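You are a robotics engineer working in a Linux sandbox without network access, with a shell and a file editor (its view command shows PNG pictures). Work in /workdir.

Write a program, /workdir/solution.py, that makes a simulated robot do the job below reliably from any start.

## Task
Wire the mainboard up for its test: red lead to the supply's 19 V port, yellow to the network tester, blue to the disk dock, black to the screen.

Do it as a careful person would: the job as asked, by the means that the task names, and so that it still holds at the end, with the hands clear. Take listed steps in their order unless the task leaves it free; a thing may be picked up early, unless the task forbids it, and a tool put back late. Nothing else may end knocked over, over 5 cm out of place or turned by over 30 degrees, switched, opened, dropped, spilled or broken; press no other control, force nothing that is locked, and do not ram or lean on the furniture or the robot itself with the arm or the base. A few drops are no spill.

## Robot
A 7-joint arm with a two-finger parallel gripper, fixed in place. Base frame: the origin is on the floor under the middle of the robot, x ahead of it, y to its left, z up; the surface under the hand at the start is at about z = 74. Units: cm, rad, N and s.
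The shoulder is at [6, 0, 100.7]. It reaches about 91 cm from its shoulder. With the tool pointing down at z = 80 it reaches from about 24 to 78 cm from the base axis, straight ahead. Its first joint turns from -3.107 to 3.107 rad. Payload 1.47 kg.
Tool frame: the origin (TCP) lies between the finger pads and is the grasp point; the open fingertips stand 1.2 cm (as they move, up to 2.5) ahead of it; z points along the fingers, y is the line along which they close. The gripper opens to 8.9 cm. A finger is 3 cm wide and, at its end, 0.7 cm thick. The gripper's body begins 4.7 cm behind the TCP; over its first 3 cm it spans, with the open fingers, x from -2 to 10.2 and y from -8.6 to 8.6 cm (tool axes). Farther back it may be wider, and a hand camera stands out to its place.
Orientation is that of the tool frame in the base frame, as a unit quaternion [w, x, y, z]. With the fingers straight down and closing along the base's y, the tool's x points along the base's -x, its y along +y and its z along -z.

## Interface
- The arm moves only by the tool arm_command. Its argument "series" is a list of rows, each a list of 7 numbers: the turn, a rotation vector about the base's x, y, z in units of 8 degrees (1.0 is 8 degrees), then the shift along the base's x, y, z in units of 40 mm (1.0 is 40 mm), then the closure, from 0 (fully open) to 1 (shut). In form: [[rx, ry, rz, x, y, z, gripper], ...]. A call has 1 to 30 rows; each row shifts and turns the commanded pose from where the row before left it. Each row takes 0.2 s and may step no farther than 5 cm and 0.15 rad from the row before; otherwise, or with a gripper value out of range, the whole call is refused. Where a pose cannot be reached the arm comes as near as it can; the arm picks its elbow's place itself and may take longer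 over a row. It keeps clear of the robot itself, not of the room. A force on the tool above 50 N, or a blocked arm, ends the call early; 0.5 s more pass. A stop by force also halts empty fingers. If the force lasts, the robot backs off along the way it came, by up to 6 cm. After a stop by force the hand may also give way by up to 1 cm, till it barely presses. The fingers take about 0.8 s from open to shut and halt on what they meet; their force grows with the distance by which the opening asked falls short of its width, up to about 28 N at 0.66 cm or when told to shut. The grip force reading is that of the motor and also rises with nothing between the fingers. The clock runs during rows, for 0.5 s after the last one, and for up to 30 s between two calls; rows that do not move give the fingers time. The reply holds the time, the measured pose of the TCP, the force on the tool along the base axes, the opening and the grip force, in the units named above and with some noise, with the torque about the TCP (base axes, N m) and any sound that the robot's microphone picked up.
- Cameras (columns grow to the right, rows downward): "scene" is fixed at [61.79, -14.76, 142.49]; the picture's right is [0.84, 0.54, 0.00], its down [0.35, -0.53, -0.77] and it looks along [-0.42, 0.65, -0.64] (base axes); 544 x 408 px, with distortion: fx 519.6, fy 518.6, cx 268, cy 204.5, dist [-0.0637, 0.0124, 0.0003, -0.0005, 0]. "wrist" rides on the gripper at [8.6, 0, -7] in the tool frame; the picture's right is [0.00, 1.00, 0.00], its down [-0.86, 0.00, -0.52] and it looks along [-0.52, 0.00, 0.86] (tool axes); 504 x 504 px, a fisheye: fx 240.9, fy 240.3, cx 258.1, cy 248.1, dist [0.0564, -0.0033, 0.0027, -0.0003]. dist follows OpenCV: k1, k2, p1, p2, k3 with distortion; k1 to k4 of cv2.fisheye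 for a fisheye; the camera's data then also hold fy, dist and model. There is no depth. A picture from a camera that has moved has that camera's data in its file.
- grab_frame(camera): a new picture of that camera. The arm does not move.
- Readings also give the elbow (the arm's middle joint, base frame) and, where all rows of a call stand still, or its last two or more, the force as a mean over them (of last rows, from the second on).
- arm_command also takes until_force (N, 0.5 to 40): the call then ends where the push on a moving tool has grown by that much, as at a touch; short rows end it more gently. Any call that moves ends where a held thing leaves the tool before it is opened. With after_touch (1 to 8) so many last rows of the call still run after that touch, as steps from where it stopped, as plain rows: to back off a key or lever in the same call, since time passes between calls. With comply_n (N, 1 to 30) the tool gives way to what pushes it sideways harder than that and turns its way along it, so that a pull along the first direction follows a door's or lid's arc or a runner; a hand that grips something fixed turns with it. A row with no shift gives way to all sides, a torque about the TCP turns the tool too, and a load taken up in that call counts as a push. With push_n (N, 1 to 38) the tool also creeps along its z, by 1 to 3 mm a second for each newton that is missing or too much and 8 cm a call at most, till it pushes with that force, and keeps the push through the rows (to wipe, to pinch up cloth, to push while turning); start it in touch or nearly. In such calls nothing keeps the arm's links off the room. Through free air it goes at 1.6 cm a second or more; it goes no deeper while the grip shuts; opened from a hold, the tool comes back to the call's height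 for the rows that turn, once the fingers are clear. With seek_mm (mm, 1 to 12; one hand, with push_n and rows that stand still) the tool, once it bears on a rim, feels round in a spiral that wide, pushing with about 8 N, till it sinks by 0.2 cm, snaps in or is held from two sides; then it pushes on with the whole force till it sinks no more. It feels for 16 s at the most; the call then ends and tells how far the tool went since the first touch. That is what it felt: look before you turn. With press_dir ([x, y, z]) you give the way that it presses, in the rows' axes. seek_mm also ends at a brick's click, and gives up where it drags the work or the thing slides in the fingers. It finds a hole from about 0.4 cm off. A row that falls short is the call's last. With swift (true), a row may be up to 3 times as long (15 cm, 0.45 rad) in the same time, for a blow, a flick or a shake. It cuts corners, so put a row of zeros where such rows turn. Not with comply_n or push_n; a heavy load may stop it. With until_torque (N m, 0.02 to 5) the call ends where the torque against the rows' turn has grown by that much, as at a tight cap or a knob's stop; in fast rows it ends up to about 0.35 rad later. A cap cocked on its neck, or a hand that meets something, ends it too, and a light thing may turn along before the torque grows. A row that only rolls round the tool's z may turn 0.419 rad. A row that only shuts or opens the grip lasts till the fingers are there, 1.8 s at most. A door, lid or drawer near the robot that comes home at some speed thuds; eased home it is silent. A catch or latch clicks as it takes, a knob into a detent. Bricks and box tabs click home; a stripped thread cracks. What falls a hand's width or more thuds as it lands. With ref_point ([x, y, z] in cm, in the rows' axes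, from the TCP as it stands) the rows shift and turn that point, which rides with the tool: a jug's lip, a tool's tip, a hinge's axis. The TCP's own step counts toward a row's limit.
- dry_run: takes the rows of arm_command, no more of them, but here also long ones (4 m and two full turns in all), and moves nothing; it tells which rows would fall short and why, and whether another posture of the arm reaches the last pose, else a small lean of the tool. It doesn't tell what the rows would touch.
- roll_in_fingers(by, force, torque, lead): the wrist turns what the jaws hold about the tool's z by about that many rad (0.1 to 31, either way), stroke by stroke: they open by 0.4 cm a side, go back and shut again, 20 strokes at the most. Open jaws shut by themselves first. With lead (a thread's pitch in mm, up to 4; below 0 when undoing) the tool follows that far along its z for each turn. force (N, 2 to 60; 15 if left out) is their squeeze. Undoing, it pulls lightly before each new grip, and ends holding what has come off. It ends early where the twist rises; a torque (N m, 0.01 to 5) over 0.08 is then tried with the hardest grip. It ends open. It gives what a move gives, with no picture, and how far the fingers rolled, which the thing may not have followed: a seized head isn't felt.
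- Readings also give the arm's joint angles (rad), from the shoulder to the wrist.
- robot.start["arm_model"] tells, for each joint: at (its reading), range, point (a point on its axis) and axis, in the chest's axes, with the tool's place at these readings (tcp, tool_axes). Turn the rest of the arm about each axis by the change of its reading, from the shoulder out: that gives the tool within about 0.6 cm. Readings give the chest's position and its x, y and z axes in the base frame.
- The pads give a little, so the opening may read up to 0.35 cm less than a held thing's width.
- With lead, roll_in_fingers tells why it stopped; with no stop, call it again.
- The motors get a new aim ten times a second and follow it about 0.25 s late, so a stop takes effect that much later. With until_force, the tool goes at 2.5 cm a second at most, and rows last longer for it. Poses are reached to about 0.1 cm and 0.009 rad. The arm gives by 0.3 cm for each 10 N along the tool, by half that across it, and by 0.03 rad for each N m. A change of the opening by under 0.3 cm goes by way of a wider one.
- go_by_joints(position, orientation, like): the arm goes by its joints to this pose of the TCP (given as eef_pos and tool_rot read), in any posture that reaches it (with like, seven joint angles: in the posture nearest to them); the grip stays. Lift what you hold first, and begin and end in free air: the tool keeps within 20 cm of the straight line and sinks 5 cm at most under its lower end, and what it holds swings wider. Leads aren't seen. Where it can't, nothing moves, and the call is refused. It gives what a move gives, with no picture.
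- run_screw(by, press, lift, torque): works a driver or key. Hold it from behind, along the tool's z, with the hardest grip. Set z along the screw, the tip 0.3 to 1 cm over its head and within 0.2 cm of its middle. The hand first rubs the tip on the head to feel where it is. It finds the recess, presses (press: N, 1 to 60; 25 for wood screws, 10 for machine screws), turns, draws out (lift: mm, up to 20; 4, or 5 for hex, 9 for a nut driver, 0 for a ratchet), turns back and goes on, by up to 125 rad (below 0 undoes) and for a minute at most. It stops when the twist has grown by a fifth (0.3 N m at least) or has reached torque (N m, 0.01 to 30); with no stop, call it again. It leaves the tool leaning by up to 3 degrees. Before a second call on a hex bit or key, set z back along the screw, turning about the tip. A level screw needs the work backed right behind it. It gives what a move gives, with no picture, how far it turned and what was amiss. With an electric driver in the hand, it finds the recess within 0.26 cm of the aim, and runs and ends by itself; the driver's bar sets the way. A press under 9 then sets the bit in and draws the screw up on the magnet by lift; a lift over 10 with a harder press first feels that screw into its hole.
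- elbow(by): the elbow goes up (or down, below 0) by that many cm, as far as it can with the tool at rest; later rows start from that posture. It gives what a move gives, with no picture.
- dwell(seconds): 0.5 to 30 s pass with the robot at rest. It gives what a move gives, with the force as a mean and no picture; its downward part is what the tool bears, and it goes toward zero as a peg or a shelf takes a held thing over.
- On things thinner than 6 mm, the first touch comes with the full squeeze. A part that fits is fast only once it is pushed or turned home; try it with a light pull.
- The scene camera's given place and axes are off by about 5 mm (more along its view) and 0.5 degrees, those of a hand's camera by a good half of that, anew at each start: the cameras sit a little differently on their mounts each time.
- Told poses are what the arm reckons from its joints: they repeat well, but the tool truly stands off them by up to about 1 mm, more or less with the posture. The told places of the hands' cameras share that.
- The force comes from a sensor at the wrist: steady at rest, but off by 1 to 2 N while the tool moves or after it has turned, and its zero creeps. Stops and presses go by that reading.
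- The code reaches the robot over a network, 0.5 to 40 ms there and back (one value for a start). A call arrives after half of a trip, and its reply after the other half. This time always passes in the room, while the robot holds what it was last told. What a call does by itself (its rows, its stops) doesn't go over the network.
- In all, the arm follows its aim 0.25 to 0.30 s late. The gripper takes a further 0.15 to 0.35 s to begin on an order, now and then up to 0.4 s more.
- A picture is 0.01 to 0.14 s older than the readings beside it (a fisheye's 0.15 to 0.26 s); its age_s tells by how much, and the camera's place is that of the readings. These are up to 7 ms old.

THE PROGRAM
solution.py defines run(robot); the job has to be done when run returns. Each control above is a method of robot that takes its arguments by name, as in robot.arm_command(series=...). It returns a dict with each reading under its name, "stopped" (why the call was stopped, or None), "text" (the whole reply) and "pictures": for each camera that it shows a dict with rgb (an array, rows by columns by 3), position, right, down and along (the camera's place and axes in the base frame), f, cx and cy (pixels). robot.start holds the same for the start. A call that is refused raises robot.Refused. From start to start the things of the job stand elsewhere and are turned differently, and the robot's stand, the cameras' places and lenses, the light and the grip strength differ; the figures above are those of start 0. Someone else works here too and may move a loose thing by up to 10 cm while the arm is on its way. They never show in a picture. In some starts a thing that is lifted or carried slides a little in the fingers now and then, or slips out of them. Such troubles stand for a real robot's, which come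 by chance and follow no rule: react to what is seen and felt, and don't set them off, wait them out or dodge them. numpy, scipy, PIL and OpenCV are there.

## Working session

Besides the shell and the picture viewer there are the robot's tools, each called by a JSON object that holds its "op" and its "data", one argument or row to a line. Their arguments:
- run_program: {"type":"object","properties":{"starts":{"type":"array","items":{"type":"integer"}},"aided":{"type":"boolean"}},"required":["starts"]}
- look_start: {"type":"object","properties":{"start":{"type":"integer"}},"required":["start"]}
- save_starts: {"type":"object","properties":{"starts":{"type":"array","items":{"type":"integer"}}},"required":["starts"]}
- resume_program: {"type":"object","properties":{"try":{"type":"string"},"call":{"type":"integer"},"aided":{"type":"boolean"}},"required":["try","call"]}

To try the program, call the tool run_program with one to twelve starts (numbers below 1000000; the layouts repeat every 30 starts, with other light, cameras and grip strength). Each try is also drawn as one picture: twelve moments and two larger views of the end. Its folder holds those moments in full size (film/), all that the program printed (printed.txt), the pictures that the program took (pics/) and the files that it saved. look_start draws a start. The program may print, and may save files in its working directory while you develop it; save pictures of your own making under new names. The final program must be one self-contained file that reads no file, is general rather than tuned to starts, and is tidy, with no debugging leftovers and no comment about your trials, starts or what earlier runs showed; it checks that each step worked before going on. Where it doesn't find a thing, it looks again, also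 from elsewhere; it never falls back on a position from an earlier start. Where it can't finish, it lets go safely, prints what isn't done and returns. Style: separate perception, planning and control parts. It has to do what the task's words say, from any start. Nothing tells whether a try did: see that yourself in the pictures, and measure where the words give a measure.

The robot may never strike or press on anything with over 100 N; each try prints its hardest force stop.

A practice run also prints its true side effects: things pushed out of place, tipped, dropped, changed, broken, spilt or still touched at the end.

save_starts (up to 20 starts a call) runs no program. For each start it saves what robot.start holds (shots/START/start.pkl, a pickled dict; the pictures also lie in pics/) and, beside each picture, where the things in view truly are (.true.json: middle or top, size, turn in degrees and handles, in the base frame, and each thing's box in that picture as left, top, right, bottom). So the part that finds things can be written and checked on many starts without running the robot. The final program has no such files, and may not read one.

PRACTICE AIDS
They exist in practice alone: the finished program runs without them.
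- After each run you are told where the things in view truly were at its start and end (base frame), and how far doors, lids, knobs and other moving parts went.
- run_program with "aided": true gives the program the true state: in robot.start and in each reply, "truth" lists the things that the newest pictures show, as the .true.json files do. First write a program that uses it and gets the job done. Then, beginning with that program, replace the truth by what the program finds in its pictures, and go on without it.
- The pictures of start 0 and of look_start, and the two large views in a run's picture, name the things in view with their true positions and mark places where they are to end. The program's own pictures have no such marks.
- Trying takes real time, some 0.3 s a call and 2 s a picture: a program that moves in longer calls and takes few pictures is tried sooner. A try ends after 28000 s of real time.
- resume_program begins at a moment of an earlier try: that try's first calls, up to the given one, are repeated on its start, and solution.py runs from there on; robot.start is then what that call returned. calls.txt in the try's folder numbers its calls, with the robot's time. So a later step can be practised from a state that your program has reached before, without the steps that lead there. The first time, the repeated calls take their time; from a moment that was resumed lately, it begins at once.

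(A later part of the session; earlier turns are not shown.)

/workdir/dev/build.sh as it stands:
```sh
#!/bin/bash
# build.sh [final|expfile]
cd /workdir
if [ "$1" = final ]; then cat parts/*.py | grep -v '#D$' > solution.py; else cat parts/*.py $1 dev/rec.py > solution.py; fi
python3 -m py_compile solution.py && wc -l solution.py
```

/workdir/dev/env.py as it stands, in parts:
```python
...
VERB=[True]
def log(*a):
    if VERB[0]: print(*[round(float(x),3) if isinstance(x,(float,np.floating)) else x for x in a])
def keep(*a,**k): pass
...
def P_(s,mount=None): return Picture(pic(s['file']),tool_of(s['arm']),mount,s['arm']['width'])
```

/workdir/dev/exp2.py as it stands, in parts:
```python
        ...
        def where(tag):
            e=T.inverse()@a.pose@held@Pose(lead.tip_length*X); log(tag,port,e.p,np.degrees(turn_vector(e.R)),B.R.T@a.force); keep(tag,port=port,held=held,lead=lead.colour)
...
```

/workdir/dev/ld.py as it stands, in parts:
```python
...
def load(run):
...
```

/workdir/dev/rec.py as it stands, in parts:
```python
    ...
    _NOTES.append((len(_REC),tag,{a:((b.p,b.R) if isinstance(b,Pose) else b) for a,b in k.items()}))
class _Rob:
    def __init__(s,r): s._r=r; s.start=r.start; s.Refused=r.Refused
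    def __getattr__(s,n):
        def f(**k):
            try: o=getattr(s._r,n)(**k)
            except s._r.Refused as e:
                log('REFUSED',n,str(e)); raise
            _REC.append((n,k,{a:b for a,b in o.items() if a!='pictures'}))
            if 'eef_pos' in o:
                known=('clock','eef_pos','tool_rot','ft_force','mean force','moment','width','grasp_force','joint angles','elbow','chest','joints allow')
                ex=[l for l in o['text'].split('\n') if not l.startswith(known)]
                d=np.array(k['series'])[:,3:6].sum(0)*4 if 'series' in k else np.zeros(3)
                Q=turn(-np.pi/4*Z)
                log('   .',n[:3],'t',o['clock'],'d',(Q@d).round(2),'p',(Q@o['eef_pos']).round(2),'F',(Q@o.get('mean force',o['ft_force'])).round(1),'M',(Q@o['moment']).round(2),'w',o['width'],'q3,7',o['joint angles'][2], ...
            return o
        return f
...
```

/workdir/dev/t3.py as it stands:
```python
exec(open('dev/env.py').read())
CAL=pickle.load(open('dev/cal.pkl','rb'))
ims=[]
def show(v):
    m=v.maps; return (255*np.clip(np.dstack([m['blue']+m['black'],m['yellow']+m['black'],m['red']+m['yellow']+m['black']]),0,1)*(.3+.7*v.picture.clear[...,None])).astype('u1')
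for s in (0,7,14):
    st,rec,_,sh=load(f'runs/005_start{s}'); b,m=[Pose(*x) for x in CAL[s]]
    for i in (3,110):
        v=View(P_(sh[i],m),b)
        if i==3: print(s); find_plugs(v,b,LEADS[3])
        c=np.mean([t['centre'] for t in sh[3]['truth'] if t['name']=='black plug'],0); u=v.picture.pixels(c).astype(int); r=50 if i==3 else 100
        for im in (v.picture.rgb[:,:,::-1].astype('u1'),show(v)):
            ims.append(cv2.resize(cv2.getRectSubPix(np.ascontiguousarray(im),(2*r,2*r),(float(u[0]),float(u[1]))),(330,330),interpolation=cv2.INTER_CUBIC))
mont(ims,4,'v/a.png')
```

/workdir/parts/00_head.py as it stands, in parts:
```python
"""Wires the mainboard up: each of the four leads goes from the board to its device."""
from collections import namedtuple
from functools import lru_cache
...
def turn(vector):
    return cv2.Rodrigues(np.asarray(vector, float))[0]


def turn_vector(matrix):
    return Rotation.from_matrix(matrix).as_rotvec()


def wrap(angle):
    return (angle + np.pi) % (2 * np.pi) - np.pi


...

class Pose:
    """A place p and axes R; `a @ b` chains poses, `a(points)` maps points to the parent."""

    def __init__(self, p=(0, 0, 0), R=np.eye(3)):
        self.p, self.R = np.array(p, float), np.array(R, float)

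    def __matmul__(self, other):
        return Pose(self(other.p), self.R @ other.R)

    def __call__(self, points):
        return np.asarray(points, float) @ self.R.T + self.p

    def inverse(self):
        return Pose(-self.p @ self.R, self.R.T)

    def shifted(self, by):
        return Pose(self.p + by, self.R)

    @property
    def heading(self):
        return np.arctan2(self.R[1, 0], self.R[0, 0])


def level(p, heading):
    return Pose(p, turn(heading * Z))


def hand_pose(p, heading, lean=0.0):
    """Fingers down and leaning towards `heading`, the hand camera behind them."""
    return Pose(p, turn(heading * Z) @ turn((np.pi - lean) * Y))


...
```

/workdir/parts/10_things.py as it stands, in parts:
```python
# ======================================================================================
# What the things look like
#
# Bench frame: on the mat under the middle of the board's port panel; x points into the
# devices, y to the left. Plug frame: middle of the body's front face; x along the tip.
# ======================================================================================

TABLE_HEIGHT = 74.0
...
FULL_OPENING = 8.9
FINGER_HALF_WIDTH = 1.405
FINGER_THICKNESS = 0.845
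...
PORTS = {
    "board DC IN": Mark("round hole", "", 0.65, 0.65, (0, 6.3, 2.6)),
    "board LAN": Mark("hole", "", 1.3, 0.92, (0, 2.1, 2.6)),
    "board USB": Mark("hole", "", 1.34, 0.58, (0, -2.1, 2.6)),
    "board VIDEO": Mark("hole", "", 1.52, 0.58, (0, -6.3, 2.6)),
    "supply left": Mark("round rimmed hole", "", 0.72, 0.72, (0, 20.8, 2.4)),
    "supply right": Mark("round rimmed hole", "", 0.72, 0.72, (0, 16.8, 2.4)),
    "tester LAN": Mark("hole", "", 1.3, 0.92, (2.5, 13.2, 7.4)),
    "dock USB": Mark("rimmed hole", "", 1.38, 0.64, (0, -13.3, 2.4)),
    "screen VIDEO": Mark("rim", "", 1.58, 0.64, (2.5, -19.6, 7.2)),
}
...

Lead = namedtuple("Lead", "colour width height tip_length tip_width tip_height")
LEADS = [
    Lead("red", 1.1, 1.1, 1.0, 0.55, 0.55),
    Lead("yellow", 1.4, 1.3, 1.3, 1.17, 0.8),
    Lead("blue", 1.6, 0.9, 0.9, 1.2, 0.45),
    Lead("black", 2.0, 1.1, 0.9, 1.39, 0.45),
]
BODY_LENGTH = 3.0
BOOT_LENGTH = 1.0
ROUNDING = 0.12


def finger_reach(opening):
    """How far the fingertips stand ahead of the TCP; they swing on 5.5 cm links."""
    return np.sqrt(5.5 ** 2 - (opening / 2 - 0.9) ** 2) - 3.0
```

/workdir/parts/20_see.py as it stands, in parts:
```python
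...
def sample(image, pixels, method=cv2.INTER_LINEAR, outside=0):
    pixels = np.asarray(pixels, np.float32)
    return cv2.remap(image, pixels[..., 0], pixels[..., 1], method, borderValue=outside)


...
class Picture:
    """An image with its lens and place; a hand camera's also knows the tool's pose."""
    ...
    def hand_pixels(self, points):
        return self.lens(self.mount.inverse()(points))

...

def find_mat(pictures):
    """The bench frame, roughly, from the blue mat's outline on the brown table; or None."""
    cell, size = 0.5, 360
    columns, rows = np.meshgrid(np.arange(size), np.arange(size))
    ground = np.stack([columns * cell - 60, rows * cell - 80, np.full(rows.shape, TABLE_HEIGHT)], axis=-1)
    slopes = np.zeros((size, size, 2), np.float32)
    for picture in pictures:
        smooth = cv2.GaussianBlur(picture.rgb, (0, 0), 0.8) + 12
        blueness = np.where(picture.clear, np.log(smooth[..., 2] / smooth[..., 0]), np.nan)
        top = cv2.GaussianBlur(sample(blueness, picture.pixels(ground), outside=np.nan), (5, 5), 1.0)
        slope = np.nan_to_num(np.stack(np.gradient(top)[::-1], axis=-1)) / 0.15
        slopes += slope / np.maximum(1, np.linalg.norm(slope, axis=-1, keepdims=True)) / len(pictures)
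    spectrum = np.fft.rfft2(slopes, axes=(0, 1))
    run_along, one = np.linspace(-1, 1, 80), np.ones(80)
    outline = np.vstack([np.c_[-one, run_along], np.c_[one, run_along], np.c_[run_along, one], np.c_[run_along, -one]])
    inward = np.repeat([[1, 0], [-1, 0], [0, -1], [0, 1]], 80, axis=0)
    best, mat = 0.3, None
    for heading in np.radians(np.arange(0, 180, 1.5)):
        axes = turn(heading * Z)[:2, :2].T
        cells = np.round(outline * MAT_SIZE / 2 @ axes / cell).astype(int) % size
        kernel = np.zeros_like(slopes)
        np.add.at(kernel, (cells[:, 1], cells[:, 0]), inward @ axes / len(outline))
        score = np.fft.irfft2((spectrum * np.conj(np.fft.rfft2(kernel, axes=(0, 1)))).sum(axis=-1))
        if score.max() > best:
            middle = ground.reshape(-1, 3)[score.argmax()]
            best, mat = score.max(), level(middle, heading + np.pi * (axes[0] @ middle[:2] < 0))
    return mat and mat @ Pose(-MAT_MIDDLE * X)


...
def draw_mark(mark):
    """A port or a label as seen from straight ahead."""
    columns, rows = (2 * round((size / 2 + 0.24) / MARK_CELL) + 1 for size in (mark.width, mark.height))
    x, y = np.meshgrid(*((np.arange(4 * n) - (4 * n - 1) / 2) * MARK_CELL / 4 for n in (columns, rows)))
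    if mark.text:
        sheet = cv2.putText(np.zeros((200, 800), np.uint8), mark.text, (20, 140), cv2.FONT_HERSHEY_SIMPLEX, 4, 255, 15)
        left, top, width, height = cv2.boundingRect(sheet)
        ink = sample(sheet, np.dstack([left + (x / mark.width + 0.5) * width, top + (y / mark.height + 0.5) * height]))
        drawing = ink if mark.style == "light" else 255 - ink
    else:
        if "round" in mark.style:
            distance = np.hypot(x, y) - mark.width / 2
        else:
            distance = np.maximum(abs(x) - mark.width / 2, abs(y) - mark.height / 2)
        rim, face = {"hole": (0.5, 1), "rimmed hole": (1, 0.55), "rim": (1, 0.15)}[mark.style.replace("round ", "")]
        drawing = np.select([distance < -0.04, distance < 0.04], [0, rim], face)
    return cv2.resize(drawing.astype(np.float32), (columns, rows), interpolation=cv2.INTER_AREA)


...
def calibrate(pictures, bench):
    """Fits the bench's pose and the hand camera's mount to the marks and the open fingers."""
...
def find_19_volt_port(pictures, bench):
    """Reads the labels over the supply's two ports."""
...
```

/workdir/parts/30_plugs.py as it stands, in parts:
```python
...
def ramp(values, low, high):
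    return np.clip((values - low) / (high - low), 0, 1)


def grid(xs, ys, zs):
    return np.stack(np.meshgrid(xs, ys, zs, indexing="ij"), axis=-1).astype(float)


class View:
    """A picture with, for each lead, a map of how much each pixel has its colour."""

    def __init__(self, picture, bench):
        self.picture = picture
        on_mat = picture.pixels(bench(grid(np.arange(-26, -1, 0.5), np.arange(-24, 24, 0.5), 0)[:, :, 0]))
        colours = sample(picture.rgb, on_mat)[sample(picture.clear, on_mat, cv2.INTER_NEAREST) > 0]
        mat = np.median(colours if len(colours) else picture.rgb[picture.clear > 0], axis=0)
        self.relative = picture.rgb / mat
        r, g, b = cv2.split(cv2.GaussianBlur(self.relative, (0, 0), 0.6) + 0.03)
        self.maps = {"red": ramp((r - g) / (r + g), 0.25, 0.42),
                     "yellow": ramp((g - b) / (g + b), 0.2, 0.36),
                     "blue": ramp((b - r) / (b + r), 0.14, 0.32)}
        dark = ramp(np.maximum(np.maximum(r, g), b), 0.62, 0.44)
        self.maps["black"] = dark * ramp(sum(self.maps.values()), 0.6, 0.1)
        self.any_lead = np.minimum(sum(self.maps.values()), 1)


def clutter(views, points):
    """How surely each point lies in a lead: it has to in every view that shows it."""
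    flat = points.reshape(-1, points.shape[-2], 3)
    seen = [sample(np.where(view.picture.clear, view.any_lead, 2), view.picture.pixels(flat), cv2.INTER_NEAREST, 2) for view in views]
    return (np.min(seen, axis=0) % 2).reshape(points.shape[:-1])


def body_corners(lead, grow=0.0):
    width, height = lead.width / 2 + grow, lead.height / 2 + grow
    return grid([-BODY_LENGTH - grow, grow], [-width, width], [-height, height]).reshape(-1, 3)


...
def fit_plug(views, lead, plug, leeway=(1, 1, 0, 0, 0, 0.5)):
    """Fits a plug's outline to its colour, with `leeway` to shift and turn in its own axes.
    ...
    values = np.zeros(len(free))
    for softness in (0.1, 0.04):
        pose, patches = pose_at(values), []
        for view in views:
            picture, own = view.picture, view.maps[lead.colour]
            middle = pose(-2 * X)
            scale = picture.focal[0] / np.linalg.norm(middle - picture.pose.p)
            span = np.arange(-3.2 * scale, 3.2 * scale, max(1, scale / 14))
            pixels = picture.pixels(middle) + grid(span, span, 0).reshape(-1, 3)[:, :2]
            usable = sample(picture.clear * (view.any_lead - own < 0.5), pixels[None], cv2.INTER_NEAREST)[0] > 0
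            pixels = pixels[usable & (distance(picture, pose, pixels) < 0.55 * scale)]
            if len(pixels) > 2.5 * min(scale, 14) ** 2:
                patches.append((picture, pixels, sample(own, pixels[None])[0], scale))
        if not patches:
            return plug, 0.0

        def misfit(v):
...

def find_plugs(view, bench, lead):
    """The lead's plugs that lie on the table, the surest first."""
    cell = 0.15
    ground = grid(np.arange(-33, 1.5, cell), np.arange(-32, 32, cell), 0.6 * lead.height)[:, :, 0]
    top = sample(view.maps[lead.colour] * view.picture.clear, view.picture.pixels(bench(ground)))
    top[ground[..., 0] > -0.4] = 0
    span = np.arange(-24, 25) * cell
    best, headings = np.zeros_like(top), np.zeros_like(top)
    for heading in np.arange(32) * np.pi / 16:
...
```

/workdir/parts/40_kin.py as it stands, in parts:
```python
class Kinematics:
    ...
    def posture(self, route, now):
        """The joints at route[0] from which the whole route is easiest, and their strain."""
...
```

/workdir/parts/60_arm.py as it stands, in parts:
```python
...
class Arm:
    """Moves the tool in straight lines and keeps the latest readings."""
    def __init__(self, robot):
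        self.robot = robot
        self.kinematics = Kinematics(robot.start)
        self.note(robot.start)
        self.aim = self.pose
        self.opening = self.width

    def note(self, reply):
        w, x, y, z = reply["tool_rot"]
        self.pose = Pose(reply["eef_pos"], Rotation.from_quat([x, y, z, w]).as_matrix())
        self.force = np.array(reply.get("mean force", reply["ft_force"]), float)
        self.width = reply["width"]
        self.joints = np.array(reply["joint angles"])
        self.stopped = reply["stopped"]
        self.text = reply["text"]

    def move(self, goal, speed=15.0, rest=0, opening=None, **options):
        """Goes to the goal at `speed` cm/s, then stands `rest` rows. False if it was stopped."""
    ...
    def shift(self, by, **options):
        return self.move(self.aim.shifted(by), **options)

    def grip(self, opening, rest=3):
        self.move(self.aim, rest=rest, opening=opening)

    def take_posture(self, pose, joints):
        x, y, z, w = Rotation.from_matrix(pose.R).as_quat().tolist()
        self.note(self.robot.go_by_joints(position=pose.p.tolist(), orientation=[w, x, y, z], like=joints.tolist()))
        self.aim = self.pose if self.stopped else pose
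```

```bash
cd /workdir && grep posture runs/006_start7/log.txt; grep " go_" runs/006_start7/log.txt | cut -c1-260 | head -4
python3 - <<'E'
import re
s=open('parts/30_plugs.py').read()
s=s.replace('''        dark = ramp(np.maximum(np.maximum(r, g), b), 0.62, 0.44)
        self.maps["black"] = dark * ramp(sum(self.maps.values()), 0.6, 0.1)
''','''        light = np.maximum(cv2.blur(cv2.morphologyEx(b, cv2.MORPH_CLOSE, np.ones((49, 49))), (15, 15)), 0.75)
        warmth = (r - b) / (r + b)
        dark = ramp(b / np.minimum(light, 1.2) - 1.5 * np.clip(warmth, -0.04, 0.1), 0.55, 0.38)
        self.maps["black"] = dark * ramp(warmth, 0.23, 0.16) * ramp(sum(self.maps.values()), 0.6, 0.1)
''')
s=s.replace('''def clutter(views, points):
    """How surely each point lies in a lead: it has to in every view that shows it."""
    flat = points.reshape(-1, points.shape[-2], 3)
    seen = [sample(np.where(view.picture.clear, view.any_lead, 2), view.picture.pixels(flat), cv2.INTER_NEAREST, 2) for view in views]
    return (np.min(seen, axis=0) % 2).reshape(points.shape[:-1])
''','''def clutter(views, points, but=None):
    """How surely each point lies in a lead (other than `but`): it has to in every view that shows it."""
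    unseen = 2
    seen = [sample(np.where(view.picture.clear, view.any_lead - (view.maps[but.colour] if but else 0), unseen),
                   view.picture.pixels(points), cv2.INTER_NEAREST, unseen) for view in views]
    return np.min(seen, axis=0) % unseen
''')
s=s.replace('''def grid(xs, ys, zs):
    return np.stack(np.meshgrid(xs, ys, zs, indexing="ij"), axis=-1).astype(float)


''','')
s=s.replace('grid(np.arange(-26, -1, 0.5), np.arange(-24, 24, 0.5), 0)[:, :, 0]','sheet(np.arange(-26, -1, 0.5), np.arange(-24, 24, 0.5))')
s=s.replace('[-height, height]).reshape(-1, 3)','[-height, height])').replace('grid(span, span, 0).reshape(-1, 3)[:, :2]','grid(span, span, 0)[:, :2]')
a=s.index('def find_plugs')
s=s[:a]+'''def find_plugs(view, bench, lead, least_fit=0.55):
    """The lead's plugs that lie on the table, the surest first."""
    cell = 0.15
    ground = sheet(np.arange(-31, 1.5, cell), np.arange(-30, 30, cell), 0.6 * lead.height)
    top = sample(view.maps[lead.colour] * view.picture.clear, view.picture.pixels(bench(ground)))
    top[ground[..., 0] > -0.4] = 0
    span = np.arange(-24, 25) * cell
    best, headings = np.zeros_like(top), np.zeros_like(top)
    for heading in np.arange(32) * np.pi / 16:
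        along, across, _ = np.moveaxis(sheet(span, span) @ turn(heading * Z), -1, 0)
        beyond = np.maximum(abs(along) - BODY_LENGTH / 2, abs(across) - lead.width / 2)
        on_axis = (abs(across) < 0.22) & (beyond > 0.3) & (beyond < 1.6)
        zones = ((beyond < 0, 1), ((beyond > 0.35) & (beyond < 0.9), -1), (on_axis & (along < 0), 0.4), (on_axis & (along > 0), -0.4))
        score = cv2.filter2D(top, -1, sum(zone * weight / zone.sum() for zone, weight in zones))
        headings[score > best] = heading
        best = np.maximum(best, score)
    found = []
    for _ in range(4):
        index = np.unravel_index(best.argmax(), best.shape)
        if best[index] < least_fit:
            break
        middle = np.r_[ground[index][:2], lead.height / 2]
        plug, fit = fit_plug([view], lead, bench @ level(middle, headings[index]) @ Pose(BODY_LENGTH / 2 * X))
        log("cand", lead.colour, bench.inverse()(plug.p)[:2], round(np.degrees(wrap(plug.heading - bench.heading))), best[index], fit, truly(lead, plug))  #D
        if fit > least_fit and (bench.inverse() @ plug)(lead.tip_length * X)[0] < 0.5:
            found.append((fit + best[index], plug))
        best[np.linalg.norm(ground - ground[index], axis=-1) < 1.3] = 0
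        best[(abs((plug.inverse() @ bench)(ground) + 2 * X) < [2.8, lead.width / 2 + 0.2, 9]).all(axis=-1)] = 0
    return [plug for _, plug in sorted(found, key=lambda entry: -entry[0])]


def held_edges(picture, lead, held):
    """How far ahead of where `held` has them the body's rear and front edges are seen."""
    xs = np.arange(-40, 61) * 0.03

    def rise(x, ys, z):
        colours = sample(picture.rgb, picture.hand_pixels(held(sheet(x + xs, ys, z))), cv2.INTER_CUBIC).mean(axis=1)
        darkest = np.log(np.maximum(colours.min(axis=1), 0) + 8)
        return np.pad(darkest[6:] - darkest[:-6], 3)

    flank = np.linspace(0.42, lead.width / 2 - 0.08, 4)
    rear = -rise(-BODY_LENGTH, np.r_[flank, -flank], -lead.height / 2)
    front = np.tanh(rise(0, np.linspace(-0.3, 0.3, 7) * lead.tip_width, lead.height / 2) / 0.5)
    tip = round((lead.tip_length - 0.55 * (lead.height - lead.tip_height)) / 0.03)
    front += 0.5 * np.max([np.roll(abs(front), -step) for step in range(tip - 8, tip + 2)], axis=0)
    return xs[[rear[:80].argmax(), front[:80].argmax()]]


def seated_share(view, bench, lead, port):
    """How much of a plug seated in the port shows the lead's colour; None if it is out of sight."""
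    points = np.vstack([grid(np.linspace(-2.6, -1.4, 5), [-0.25, 0.25], 0.2), grid(np.linspace(-4.0, -3.2, 10), 0, 0)])
    pixels = view.picture.pixels(bench(points + PORTS[port].place))[None]
    if not sample(view.picture.clear, pixels, cv2.INTER_NEAREST).all():
        return None
    return sample(cv2.dilate(view.maps[lead.colour], np.ones((3, 3))), pixels).mean()


'''
open('parts/30_plugs.py','w').write(s)
s=open('parts/00_head.py').read()
s=s.replace('''class Pose:''','''def grid(xs, ys, zs):
    return np.stack(np.meshgrid(xs, ys, zs, indexing="ij"), axis=-1).reshape(-1, 3).astype(float)


def sheet(xs, ys, z=0.0):
    return grid(xs, ys, z).reshape(len(xs), len(ys), 3)


class Pose:''').replace('from collections import namedtuple','from collections import Counter, namedtuple')
open('parts/00_head.py','w').write(s)
s=open('parts/20_see.py').read()
s=s.replace('sheet = cv2.putText','page = cv2.putText').replace('boundingRect(sheet)','boundingRect(page)').replace('sample(sheet,','sample(page,')
open('parts/20_see.py','w').write(s)
s=open('parts/10_things.py').read()
s=s.replace('ROUNDING = 0.12\n','')
s=s.replace('''Lead = namedtuple''','''# Each device as a box: its lowest and its highest corner.
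DEVICES = {
    "board": ((0, -8.4, 0), (16, 8.4, 4.7)),
    "supply": ((0, 10.7, 0), (14, 22.9, 5.7)),
    "dock": ((0, -22.9, 0), (14, -10.7, 5.6)),
    "tester": ((2.5, 11.1, 0), (14, 20.8, 10.6)),
    "screen's foot": ((2.5, -22.1, 0), (14, -11.4, 9.5)),
    "screen": ((8, -26, 0), (12, -8, 20.5)),
}

Lead = namedtuple''')
open('parts/10_things.py','w').write(s)
s=open('parts/40_kin.py').read()
s='''# ======================================================================================
# Planning
# ======================================================================================


'''+s
open('parts/40_kin.py','w').write(s)
E
cat > parts/50_plan.py <<'E'
def hand_points(opening):
    """Points on the outside of the fingers, knuckles, palm, camera and wrist."""
    half, end = opening / 2, finger_reach(opening)
    parts = [([-1.45, 1.45], half + 0.9, [0.3, 2]), ([-1.5, 1.5], half + 1.4, [2.2, 4]), ([-1.5, 1.5], half + 2.2, [4.4]),
             ([-1.5, 1.5], half + 3.2, [5.4, 6.3]), ([-1.9, 1.9], 6.5, [7.2, 10]), ([6, 10.3], 1.8, [7.2, 10]), ([-4.5, 4.5], 3.5, [14, 19])]
    return np.vstack([grid(xs, np.linspace(-wide, wide, 5), end - np.array(heights)) for xs, wide, heights in parts])


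def obstacles(ports):
    """The devices and the plugs in these ports, as boxes."""
    plugs = [PORTS[port].place + np.array([(-4.0, -0.9, -7), (0, 0.9, 0.65)]) for port in ports]
    return np.array(list(DEVICES.values()) + plugs)


def intrusion(hand, opening, boxes):
    """How deep the hand (in the bench frame) comes into any box or the margin round it."""
    points = hand(hand_points(opening))[:, None]
    return max(np.minimum(points - boxes[:, 0], boxes[:, 1] - points).min(axis=2).max() + 0.2, 0)


# How far behind the body's front the fingers' middle may be, and what that costs.
PLUGGING_HOLDS = {1.9: 0.0, 2.2: 0.1, 2.5: 0.3}
SHIFTING_HOLDS = {3.1: 1.6, 3.6: 1.8, 1.1: 1.5, 0.3: 1.6, -0.4: 1.8}
FINGERTIP_HEIGHT = 0.2
Grasp = namedtuple("Grasp", "cost hand opening hold for_plugging")


def plan_grasp(views, bench, lead, plug, boxes, failed):
    """The best way to take a plug; where it can't be held for plugging, a way to shift it."""
    cell = 0.1
    xs, ys = np.arange(-6, 3, cell), np.arange(-32, 33) * cell
    beside = abs(ys) - lead.width / 2
    around = clutter(views, plug(sheet(xs, ys, 0.4 - lead.height / 2))) * (beside > 0.2)
    bulky = cv2.morphologyEx(around, cv2.MORPH_OPEN, cv2.getStructuringElement(cv2.MORPH_ELLIPSE, (9, 9)))
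    on_top = clutter(views[-1:], plug(sheet(xs, ys, lead.height / 2 + 0.2)), but=lead) * (beside < -0.1)
    options = []
    for back, cost in {**PLUGGING_HOLDS, **SHIFTING_HOLDS}.items():
        for gap in (0.55, 0.3):
            swept = np.outer(abs(xs + back) < FINGER_HALF_WIDTH + 0.15, beside < gap + FINGER_THICKNESS + 0.15)
            in_the_way = (0.3 * around + 4 * bulky + 4 * on_top)[swept].sum() * cell ** 2
            opening = lead.width + 2 * gap
            place = plug([-back, 0, FINGERTIP_HEIGHT + finger_reach(opening) - lead.height / 2])
            for reverse in (False, True):
                hand = hand_pose(place, plug.heading + np.pi * reverse)
                total = (cost + in_the_way + 20 * intrusion(bench.inverse() @ hand, opening, boxes)
                         + 0.55 - gap + 2.2 * reverse + 1.2 * sum(failed[other] for other in failed if abs(other - back) < 0.65))
                options.append(Grasp(total, hand, opening, back, back in PLUGGING_HOLDS and not reverse))
    return min(options, key=lambda grasp: grasp.cost)


def overhung(places, ports):
    """How much each place on the mat would lie under a lead that hangs from these ports."""
    sideways = [ramp(abs(places[..., 1] - PORTS[port].place[1]), 3.6, 2.0) for port in ports]
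    return np.max(sideways + [0 * places[..., 0]], axis=0) * ramp(places[..., 0], -14, -8)


def pair_up(bench, plugs, ports):
    """Which plug may go to which port without crossing the lead: (plug, port, drawback)."""
    def place(plug):
        return bench.inverse()(plug(-2 * X))

    def side(port):
        return PORTS[port].place[1]

    if len(plugs) == 1:
        return [(plugs[0], min(ports, key=lambda port: abs(side(port) - place(plugs[0])[1])), 0.0)]
    plugs, ports = sorted(plugs, key=lambda plug: place(plug)[1]), sorted(ports, key=side)
    return [(plug, port, 2 * overhung(place(other), [port]) + 0.03 * np.linalg.norm(place(other) - PORTS[port].place))
            for plug, other, port in zip(plugs, plugs[::-1], ports)]


def plan_parking(views, bench, lead, plug, ports):
    """A free place near the plug, from under these ports, turned so that the wrist has room."""
    cell = 0.25
    ground = sheet(np.arange(-28, 0, cell), np.arange(-27, 27, cell), lead.height / 2)
    taken = clutter(views, bench(ground))
    taken[(abs((plug.inverse() @ bench)(ground) + 4 * X) < [5.5, lead.width / 2 + 0.5, 9]).all(axis=-1)] = 0
    way = ground - bench.inverse()(plug(-2 * X))
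    distance = np.linalg.norm(way[..., :2], axis=-1)
    off_limits = (abs(ground[..., :2] - (-13, 0)) > (7.5, 22)).any(axis=-1)
    base = 0.12 * distance + 3 * ramp(distance, 3.5, 2) + 4 * overhung(ground, ports) + 99 * off_limits
    span = np.arange(-22, 23) * cell
    options = []
    for twist in (0, 0.3, -0.3):
        heading = np.arctan2(plug.p[1], plug.p[0]) - bench.heading + twist
        along, across, _ = np.moveaxis(sheet(span, span) @ turn(heading * Z), -1, 0)
        room = ramp(abs(along - 0.4), 3.8, 2.8) * ramp(abs(across) - lead.width / 2, 2.2, 1.0)
        cost = base + abs(twist) + cv2.filter2D(taken, -1, room) * cell ** 2
        options.append((cost.min(), level(ground.reshape(-1, 3)[cost.argmin()], heading)))
    return bench @ min(options, key=lambda option: option[0])[1] @ Pose(2 * X)


E
python3 - <<'E'
s=open('/workdir/parts/60_arm.py').read()
s=s.replace('''        self.note(robot.start)
        self.aim''','''        self.sounds = ""
        self.note(robot.start)
        self.aim''').replace('''        self.text = reply["text"]
''','''        self.sounds += str(reply.get("heard", ""))
''').replace('''    def take_posture''','''    def press(self, direction, force, **options):
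        self.move(self.aim, rest=10, push_n=force, press_dir=direction.tolist(), **options)
        self.aim = self.pose

    def is_at(self, goal):
        error = goal.inverse() @ self.pose
        return np.linalg.norm(error.p) < 0.3 and np.linalg.norm(turn_vector(error.R)) < 0.05

    def take_posture''').replace("self.aim = self.pose if self.stopped else pose","self.aim = self.pose if self.stopped else pose")
open('/workdir/parts/60_arm.py','w').write(s)
E
cat > parts/70_job.py <<'E'
class Setback(Exception):
    """A step didn't work."""


TRAVEL_HEIGHT = 15.5
LOOKOUTS = [(-9, 0, 20), (-8, 13, 17), (-8, -13, 17), (-15, 6, 16), (-15, -6, 16), (-6, 20, 16), (-6, -20, 16)]
SURVEY = [((-9, 0, 20), -0.2, 0.05), ((-9, 16, 14), 0, 0.3), ((-9, 12, 12), -0.5, 0.3), ((-9, 0, 11), 0, 0.5), ((-9, -12, 14), -0.45, 0.3)]


class Job:
    def __init__(self, robot):
        self.robot = robot
        self.arm = Arm(robot)
        self.bench = self.mount = self.held = None
        self.ports = {}
        self.seated = set()
        self.views = []

    # ---- Moving about and looking -----------------------------------------------------

    def overhead(self, pose):
        """The pose raised to where the hand can turn freely."""
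        x, y, z = self.bench.inverse()(pose.p)
        return Pose(self.bench([min(x, -6), y, max(z, TRAVEL_HEIGHT)]), pose.R)

    def rise(self):
        goal = self.overhead(self.arm.aim)
        self.arm.shift(min(goal.p[2] - self.arm.aim.p[2], 6) * Z, speed=10)
        self.arm.move(goal, speed=20)

    def travel(self, route):
        """Goes to the route's beginning in a posture that suits all of it."""
        self.rise()
        self.arm.take_posture(route[0], self.arm.kinematics.posture(route, self.arm.joints)[0])

    def picture(self):
        data = self.robot.grab_frame(camera="wrist")["pictures"]["wrist"]
        return Picture(data, self.arm.pose, self.mount, self.arm.width)

    def look_from(self, place):
        poses = [self.bench @ hand_pose(place, heading, 0.05) for heading in (-0.4, 0, 0.4)]
        self.travel([min(poses, key=lambda pose: self.arm.kinematics.posture([pose], self.arm.joints)[1])])
        self.arm.grip(2.5, rest=1)
        self.views = [View(self.picture(), self.bench)]
        return self.views[0]

    def find_bench(self):
        pictures = [Picture(self.robot.start["pictures"]["scene"])]
        for bearing in (0.8, 0.0, 1.6, -0.8, None):
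            bench = find_mat(pictures[-1:]) or find_mat(pictures)
            if bench:
                yield bench
            if bearing is not None:
                pose = hand_pose(turn(bearing * Z) @ (48, 0, TABLE_HEIGHT + 34), bearing - 0.3)
                self.arm.shift((pose.p[2] - self.arm.aim.p[2]) * Z)
                self.arm.take_posture(pose, self.arm.kinematics.posture([pose], self.arm.joints)[0])
                pictures.append(self.picture())

    def survey(self):
        """Finds the bench, measures it and the camera's mount, and reads which port is which."""
        for self.bench in self.find_bench():
            route = [self.bench @ hand_pose(*view) for view in SURVEY]
            self.arm.take_posture(route[0], self.arm.kinematics.posture(route, self.arm.joints)[0])
            pictures = []
            for pose in route:
                self.arm.move(pose, rest=2, opening=FULL_OPENING)
                pictures.append(self.picture())
            fitted = calibrate(pictures, self.bench)
            if fitted:
                self.bench, self.mount = fitted
                keep("cal", B=self.bench, m=self.mount)  #D
                self.ports = {"red": ["board DC IN", find_19_volt_port(pictures, self.bench)], "yellow": ["board LAN", "tester LAN"],
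                              "blue": ["board USB", "dock USB"], "black": ["board VIDEO", "screen VIDEO"]}
                return
        raise Setback("the mainboard and its devices were not found")

    def search(self, lead, count):
        """Looks from one place after another till `count` loose plugs of the lead are seen."""
        side = 0.8 * np.mean([PORTS[port].place[1] for port in self.ports[lead.colour]])
        for looks, place in enumerate([(-9, side, 18)] + LOOKOUTS):
            plugs = find_plugs(self.look_from(place), self.bench, lead, 0.55 if looks < 3 else 0.4)
            if len(plugs) >= (count if looks < 2 else 1):
                return plugs[:count]
        return []

    # ---- Taking and putting down ------------------------------------------------------

    def best_grasp(self, lead, plug, failed):
        return plan_grasp(self.views, self.bench, lead, plug, obstacles(self.seated), failed)

    def hover(self, lead, plug, port, failed):
        """Looks at the plug from close above: its pose, the grasp, and whether it can go straight on."""
        grasp = self.best_grasp(lead, plug, failed)
        held = grasp.hand.inverse() @ plug
        route = [self.overhead(grasp.hand), grasp.hand]
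        onward = port and self.bench @ Pose(PORTS[port].place) @ held.inverse()
        direct = bool(port) and self.arm.kinematics.posture(route + [onward], self.arm.joints)[1] < 3
        log("hover", lead.colour, port, grasp.cost, grasp.hold, port and self.arm.kinematics.posture(route + [onward], self.arm.joints)[1])  #D
        self.travel(route + [onward if direct else self.parking(lead, plug) @ held.inverse()])
        self.arm.move(grasp.hand.shifted(6.5 * Z), rest=2, opening=grasp.opening)
        view = View(self.picture(), self.bench)
        seen, fit = fit_plug([view], lead, plug)
        log("close", fit, (plug.inverse() @ seen).p, truly(lead, seen))  #D
        if fit < 0.45 or np.linalg.norm(seen.p - plug.p) > 1.2:
            raise Setback("the plug isn't where it was seen")
        self.views.append(view)
        grasp = self.best_grasp(lead, seen, failed)
        return seen, grasp, direct and grasp.for_plugging

    def take(self, lead, plug, grasp):
        """Grips the plug. True if nothing but the plug is between the fingers."""
        arm = self.arm
        log("take", grasp.cost, grasp.hold, grasp.opening, grasp.for_plugging)  #D
        above = grasp.hand.shifted(6.5 * Z)
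        arm.move(above, rest=1, opening=grasp.opening)
        if not arm.is_at(above):
            raise Setback("the hand can't get over the plug")
        if arm.move(grasp.hand.shifted(1.6 * Z), speed=2.5, until_force=5):
            arm.move(grasp.hand, speed=1, until_force=4)
        if arm.stopped:
            arm.shift(0.13 * Z)
        room = lead.height - FINGERTIP_HEIGHT - (arm.pose.p - grasp.hand.p)[2]
        if room < 0.25:
            raise Setback("something is under the fingers")
        arm.grip(0)
        if arm.width > lead.width + 0.13 and room > 0.6:
            arm.grip(grasp.opening)
            arm.shift(0.28 * Z)
            arm.grip(0)
        if not min(lead.width, lead.height) - 0.2 < arm.width < lead.width + 0.9:
            raise Setback("the fingers missed the plug")
        x, _, z = arm.pose.inverse()(plug.p)
        forward = np.sign(arm.pose.R[:, 0] @ plug.R[:, 0])
        self.held = Pose([x, 0, z], np.diag([forward, -forward, -1]))
        log("held", self.held.p, arm.width, held_edges(self.picture(), lead, self.held), truly(lead, arm.pose @ self.held))  #D
        keep("held", held=self.held, lead=lead.colour)  #D
        return abs(arm.width - lead.width) < 0.13

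    def carry(self, plug, **options):
        """Brings the held plug to this pose and makes sure that it is still held."""
        width = self.arm.width
        arrived = self.arm.move(plug @ self.held.inverse(), **options)
        if self.arm.width < width - 0.45:
            self.held = None
            raise Setback("the plug slipped out of the fingers")
        return arrived

    def parking(self, lead, plug):
        earlier = [port for other in LEADS[:LEADS.index(lead)] for port in self.ports[other.colour]]
        return plan_parking(self.views, self.bench, lead, plug, self.seated.union(earlier))

    def park(self, lead):
        """Lays the held plug down on a free place, without tugging at the other leads."""
        plug = self.arm.aim @ self.held
        spot = self.parking(lead, plug)
        log("park", lead.colour, self.bench.inverse()(plug.p), self.bench.inverse()(spot.p))  #D
        height = max(plug.p[2], spot.p[2] + 1.6)
        for pose in (plug, spot):
            self.carry(Pose([*pose.p[:2], height], pose.R), speed=2.5, until_force=5)
        plug = self.arm.aim @ self.held
        if self.carry(Pose([*plug.p[:2], spot.p[2] + 1], plug.R), speed=2.5, until_force=5):
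            self.carry(Pose([*plug.p[:2], spot.p[2]], plug.R), speed=1, until_force=4)
        self.let_go()

    def let_go(self):
        self.arm.grip(max(self.arm.width + 0.8, self.arm.opening) if self.arm.opening == 0 else self.arm.opening)
        self.held = None

    # ---- Plugging in ------------------------------------------------------------------

    def insert(self, lead, port):
        """Carries the held plug to the port and pushes it home. True if it holds there."""
        arm, inward = self.arm, self.bench.R[:, 0]
        home = self.bench @ Pose(PORTS[port].place)

        def before(gap):
            return home @ Pose(-(gap + lead.tip_length) * X)

        def short():
            return -(home.inverse() @ arm.pose @ self.held).p[0]

        plug = arm.aim @ self.held
        height = max(home.p[2] + 0.5, self.bench.p[2] + 5.5)
        for pose in (plug, before(4)):
            if not self.carry(Pose([*pose.p[:2], height], pose.R), speed=8):
                return False
        self.carry(before(3), speed=6, rest=2)
        log("stage", port, held_edges(self.picture(), lead, self.held), truly(lead, arm.pose @ self.held))  #D
        keep("stage", held=self.held, lead=lead.colour)  #D
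        self.carry(before(0.8), speed=4)
        self.carry(home.shifted(0.3 * inward), speed=0.8, until_force=5)
        log("touch", short() - lead.tip_length)  #D
        arm.sounds = ""
        arm.press(inward, 15, seek_mm=6)
        log("seek", short(), arm.sounds)  #D
        if "snap" not in arm.sounds and short() < lead.tip_length - 0.25:
            arm.press(inward, 22)
        arm.grip(0)
        if short() < (0.5 if "snap" in arm.sounds else 0.2) and self.resists_pull(inward):
            log("SEATED", port, (home.inverse() @ arm.pose @ self.held).p)  #D
            return True
        arm.shift(-3 * inward, speed=2)
        return False

    def resists_pull(self, inward):
        arm = self.arm
        force, place = arm.force, arm.pose.p
        arm.shift(-0.14 * inward, rest=3)
        log("pull", (arm.force - force) @ inward, (place - arm.pose.p) @ inward)  #D
        holds = (arm.force - force) @ inward > 1 and "pop" not in arm.sounds
        arm.shift(0.14 * inward)
        return holds

    def handle(self, lead, plug, port, failed):
        """Puts the plug into the port, or else (and with no port) lays it on a better place."""
        try:
            plug, grasp, direct = self.hover(lead, plug, port, failed)
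            failed[grasp.hold] += 1
            clean = self.take(lead, plug, grasp)
            if clean:
                failed.clear()
            if clean and direct and self.insert(lead, port):
                self.let_go()
                self.seated.add(port)
            else:
                self.park(lead)
        except Setback as setback:
            log("SETBACK", setback)  #D
            self.let_go()

    def make_room(self, lead):
        """Moves the later leads' plugs from under this lead's ports."""
        failed = Counter()
        for _ in range(4):
            plugs = self.search(lead, len(self.open_ports(lead)))
            under = [(other, plug) for other in LEADS[LEADS.index(lead) + 1:] if self.open_ports(other)
                     for plug in find_plugs(self.views[0], self.bench, other)
                     if overhung(self.bench.inverse()(plug(-2 * X)), self.open_ports(lead)) > 0.5]
            if not under:
                return plugs
            self.handle(*under[0], None, failed)
        return []

    def open_ports(self, lead):
        return [port for port in self.ports[lead.colour] if port not in self.seated]

    def connect(self, lead):
        failed = Counter()
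        plugs = self.make_room(lead)
        for _ in range(10):
            ports = self.open_ports(lead)
            plugs = ports and (plugs or self.search(lead, len(ports)))
            if not plugs:
                return
            plug, port, _ = min(pair_up(self.bench, plugs, ports), key=lambda pair: pair[2] + self.best_grasp(lead, pair[0], failed).cost)
            self.handle(lead, plug, port, failed)
            plugs = []

    def inspect(self):
        """Looks at every port and forgets the plugs that are no longer there."""
        views = [self.look_from((-7, side, 19)) for side in (-9, 9)]
        for lead in LEADS:
            for port in self.ports[lead.colour]:
                shares = [share for share in (seated_share(view, self.bench, lead, port) for view in views) if share is not None]
                log("inspect", port, np.array(shares))  #D
                if shares and np.mean(shares) < 0.5:
                    self.seated.discard(port)

    def wire_up(self):
        self.survey()
        for _ in range(3):
            for lead in LEADS:
                if self.open_ports(lead):
                    self.connect(lead)
            self.inspect()
            if not any(map(self.open_ports, LEADS)):
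                return


def run(robot):
    job = Job(robot)
    try:
        job.wire_up()
    except (Setback, robot.Refused) as reason:
        print("Stopped:", reason)
    for lead in LEADS:
        ports = job.open_ports(lead) if job.ports else ["either end"]
        if ports:
            print(f"Not done: the {lead.colour} lead isn't plugged in at {' or '.join(ports)}.")
E
python3 - <<'E'
s=open('/workdir/dev/rec.py').read()
s=s.replace('class _Rob:','''_TRUTH=[[]]
def truly(lead,plug):
    ts=[t for t in _TRUTH[0] if t['name']==lead.colour+' plug']
    if not ts: return ''
    c=plug((ts[0]['size'][2]/2-4)*X); t=min(ts,key=lambda t:np.linalg.norm(c-t['centre']))
    return f"true: d{(plug.R.T@(t['centre']-c)).round(2)} yaw {np.degrees(wrap(np.radians(t['yaw']+90)-plug.heading)):.0f} tilt {t.get('tilt')} h {np.diff(t['foot_top_z'])[0]:.1f}"
class _Rob:''').replace("            if 'eef_pos' in o:","            if o.get('truth') and n=='grab_frame': _TRUTH[0]=o['truth']\n            if 'eef_pos' in o:")
s=s.replace("""' | '.join(ex))""","""' | '.join(x.split(';')[0] for x in ex).replace('the force on the tool changed by as much as was asked','force'))""")
open('/workdir/dev/rec.py','w').write(s)
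open('/workdir/dev/env.py','a').write("def truly(*a): return ''\n")
E
dev/build.sh; python3 dev/t3.py; cat > dev/t5.py <<'E'
exec(open('dev/env.py').read())
import time
st,rec,notes,sh=load('runs/006_start7')
B,m=[Pose(*notes[0][2][k]) for k in 'Bm']
for n,tag,k in notes:
    if tag=='pre':
        lead=[l for l in LEADS if l.colour==k['lead']][0]
        print(k['port'],[held_edges(P_(sh[i],m),lead,Pose(*k['held'])) for i in (n-6,n-2)])
VERB[0]=False
v=View(P_(sh[65],m),B)
for lead in LEADS[1:]:
    ps=find_plugs(v,B,lead)
    for p in ps:
        t=time.time(); g=plan_grasp([v],B,lead,p,obstacles(['board DC IN']),Counter()); s=plan_parking([v],B,lead,p,['board DC IN','board LAN'])
        print(lead.colour,B.inverse()(p.p),round(g.cost,2),g[2:],B.inverse()(s.p),round(time.time()-t,2))
v=View(P_(sh[221],m),B)
print([seated_share(v,B,l,p) for l in LEADS for p in PORTS])
E
python3 dev/t5.py
```

```text
[0] posture [ 0.813  0.244  0.007  1.739  0.033  1.254 -2.819] 0.509
[13] posture [ 1.179  0.475  0.     1.582  0.     1.084 -2.591] 0.096
[39] posture [ 0.854  0.386  0.267  1.732 -0.116  1.038 -2.609] 0.547
[65] posture [ 0.974  0.346  0.     1.774  0.     1.021 -2.779] 0.094
[91] posture [ 0.834  0.332  0.     1.794  0.     1.015 -2.185] 0.695
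[117] posture [ 1.133  0.604 -0.472  1.449  0.286  1.157  2.887] 1.134
[143] posture [0.686 0.592 0.    1.398 0.    1.152 2.955] 0.057
[169] posture [ 0.082  0.416  0.517  1.735 -0.232  1.052 -2.725] 1.315
[195] posture [-0.358  0.505  0.921  1.771 -0.449  1.092 -2.39 ] 3.44
[1]    . go_ t 2.4 d [0. 0. 0.] p [56.16 -1.84 95.98] F [ 0.6  0.1 -0.4] M [-0.04  0.08  0.01] w 8.88 q3,7 -0.023 -2.822  
[14]    . go_ t 16.6 d [0. 0. 0.] p [59.36 18.48 90.63] F [ 0.6  0.1 -0.4] M [-0.02  0.09  0.01] w 8.88 q3,7 0.051 -2.578  
[40]    . go_ t 50.1 d [0. 0. 0.] p [58.38 12.45 90.61] F [ 0.1  0.1 -0.1] M [-0.    0.01 -0.01] w 1.88 q3,7 0.298 -2.597  
[66]    . go_ t 83.6 d [0. 0. 0.] p [58.99  6.19 90.6 ] F [-0.4 -0.5  0.1] M [ 0.1  -0.04  0.01] w 1.88 q3,7 -0.017 -2.786  
1070 solution.py
0
cand black [-14.848 -13.156] 10 1.262 0.906 
cand black [-16.166  -6.122] 12 1.235 0.926 
cand black [-31.79    5.072] 104 1.135 0.213 
cand black [-31.216  -0.01 ] -89 0.864 0.208 
7
cand black [-12.429 -22.21 ] -31 1.278 0.896 
cand black [ -9.36 -16.84] -30 1.236 0.894 
cand black [-31.774   7.544] 99 1.033 0.266 
cand black [-30.846   1.959] -81 0.88 0.415 
14
cand black [ -3.011 -16.026] 4 1.273 0.878 
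cand black [-31.799   5.817] 102 1.153 0.196 
cand black [-31.202  -1.537] -92 1.019 0.294 
cand black [-15.885 -26.899] 98 0.897 0.456 
supply left [array([ 0.12, -0.21]), array([ 0.21, -0.21])]
board DC IN [array([ 0.09, -0.3 ]), array([ 0.18, -0.3 ])]
tester LAN [array([-0.24, -0.75]), array([-0.96, -0.75])]
board LAN [array([ 0.18, -0.24]), array([ 0.21, -0.21])]
board USB [array([ 0.18, -0.21]), array([ 0.21, -0.21])]
dock USB [array([ 0.09, -0.27]), array([ 0.09, -0.27])]
board VIDEO [array([ 0.06, -0.3 ]), array([ 0.09, -0.3 ])]
screen VIDEO [array([ 0.12, -0.24]), array([1.11, 1.02])]
yellow [-9.98   2.584  0.65 ] 0.13 (2.5, 1.9, True) [-13.25    1.746   0.65 ] 0.02
yellow [-8.924  8.699  0.65 ] 0.26 (2.5, 1.9, True) [-9.01  12.696  0.65 ] 0.02
blue [-1.056 -7.634  0.45 ] 0.0 (2.7, 1.9, True) [ -3.522 -10.548   0.45 ] 0.02
blue [-1.415 -1.416  0.45 ] 0.0 (2.7, 1.9, True) [-4.504 -3.37   0.45 ] 0.02
black [-12.266 -22.151   0.55 ] 0.08 (3.1, 1.9, True) [-14.164 -19.044   0.55 ] 0.02
black [ -9.229 -16.818   0.55 ] 0.01 (3.1, 1.9, True) [ -7.347 -13.364   0.55 ] 0.02
[None, np.float32(0.0), None, np.float32(0.0), np.float32(0.994969), np.float32(0.0), None, np.float32(0.0), np.float32(0.0), None, np.float32(1.0), None, np.float32(0.0), np.float32(0.0), np.float32(0.033770986), None, np.float32(0.0), np.float32(0.0), None, np.float32(0.0), None, np.float32(0.0), np.float32(0.0), np.float32(0.0), None, np.float32(1.0), np.float32(0.0052134474), None, np.float32(0.0), None, np.float32(1.0), np.float32(0.00292934), np.float32(0.30808753), None, np.float32(0.0), np.float32(0.99824846)]
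```

```bash
cd /workdir && python3 - <<'E'
s=open('parts/30_plugs.py').read()
s=s.replace('''    front += 0.5 * np.max([np.roll(abs(front), -step) for step in range(tip - 8, tip + 2)], axis=0)
    return xs[[rear[:80].argmax(), front[:80].argmax()]]''','''    tip_end = np.max([np.roll(abs(front), -step) for step in range(tip - 8, tip + 2)], axis=0)
    on_body = np.max([np.roll(abs(front), step) for step in range(9, 45)], axis=0)
    window = abs(xs) < 1.2
    return xs[window][[rear[window].argmax(), (front + 0.5 * tip_end - 0.7 * on_body)[window].argmax()]] + ROUNDED_EDGES''')
s=s.replace("np.arange(-40, 61) * 0.03","np.arange(-65, 81) * 0.03").replace("def held_edges","ROUNDED_EDGES = np.array([-0.15, 0.2])\n\n\ndef held_edges")
s=s.replace("lead.height / 2) / 0.5)","lead.height / 2) / 0.8)")
open('parts/30_plugs.py','w').write(s)
s=open('parts/70_job.py').read()
s=s.replace('''        for pose in (plug, before(4)):''','''        stage = before(3.5 + PORTS[port].place[0])
        for pose in (plug, stage):''').replace("self.carry(before(3), speed=6, rest=2)","self.carry(stage, speed=6, rest=2)")
open('parts/70_job.py','w').write(s)
E
python3 dev/t5.py | head -8; dev/build.sh
```

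```text
supply left [array([-0.03, -0.01]), array([ 0.06, -0.01])]
board DC IN [array([-0.06, -0.1 ]), array([ 0.03, -0.07])]
tester LAN [array([-0.39, -0.55]), array([-1.11, -0.55])]
board LAN [array([ 0.03, -0.04]), array([ 0.06, -0.01])]
board USB [array([0.03, 0.02]), array([ 0.06, -0.01])]
dock USB [array([-0.06, -0.07]), array([-0.06, -0.07])]
board VIDEO [array([-0.09, -0.1 ]), array([-0.06, -0.1 ])]
screen VIDEO [array([-0.03, -0.04]), array([-1.32, -0.04])]
1076 solution.py
```

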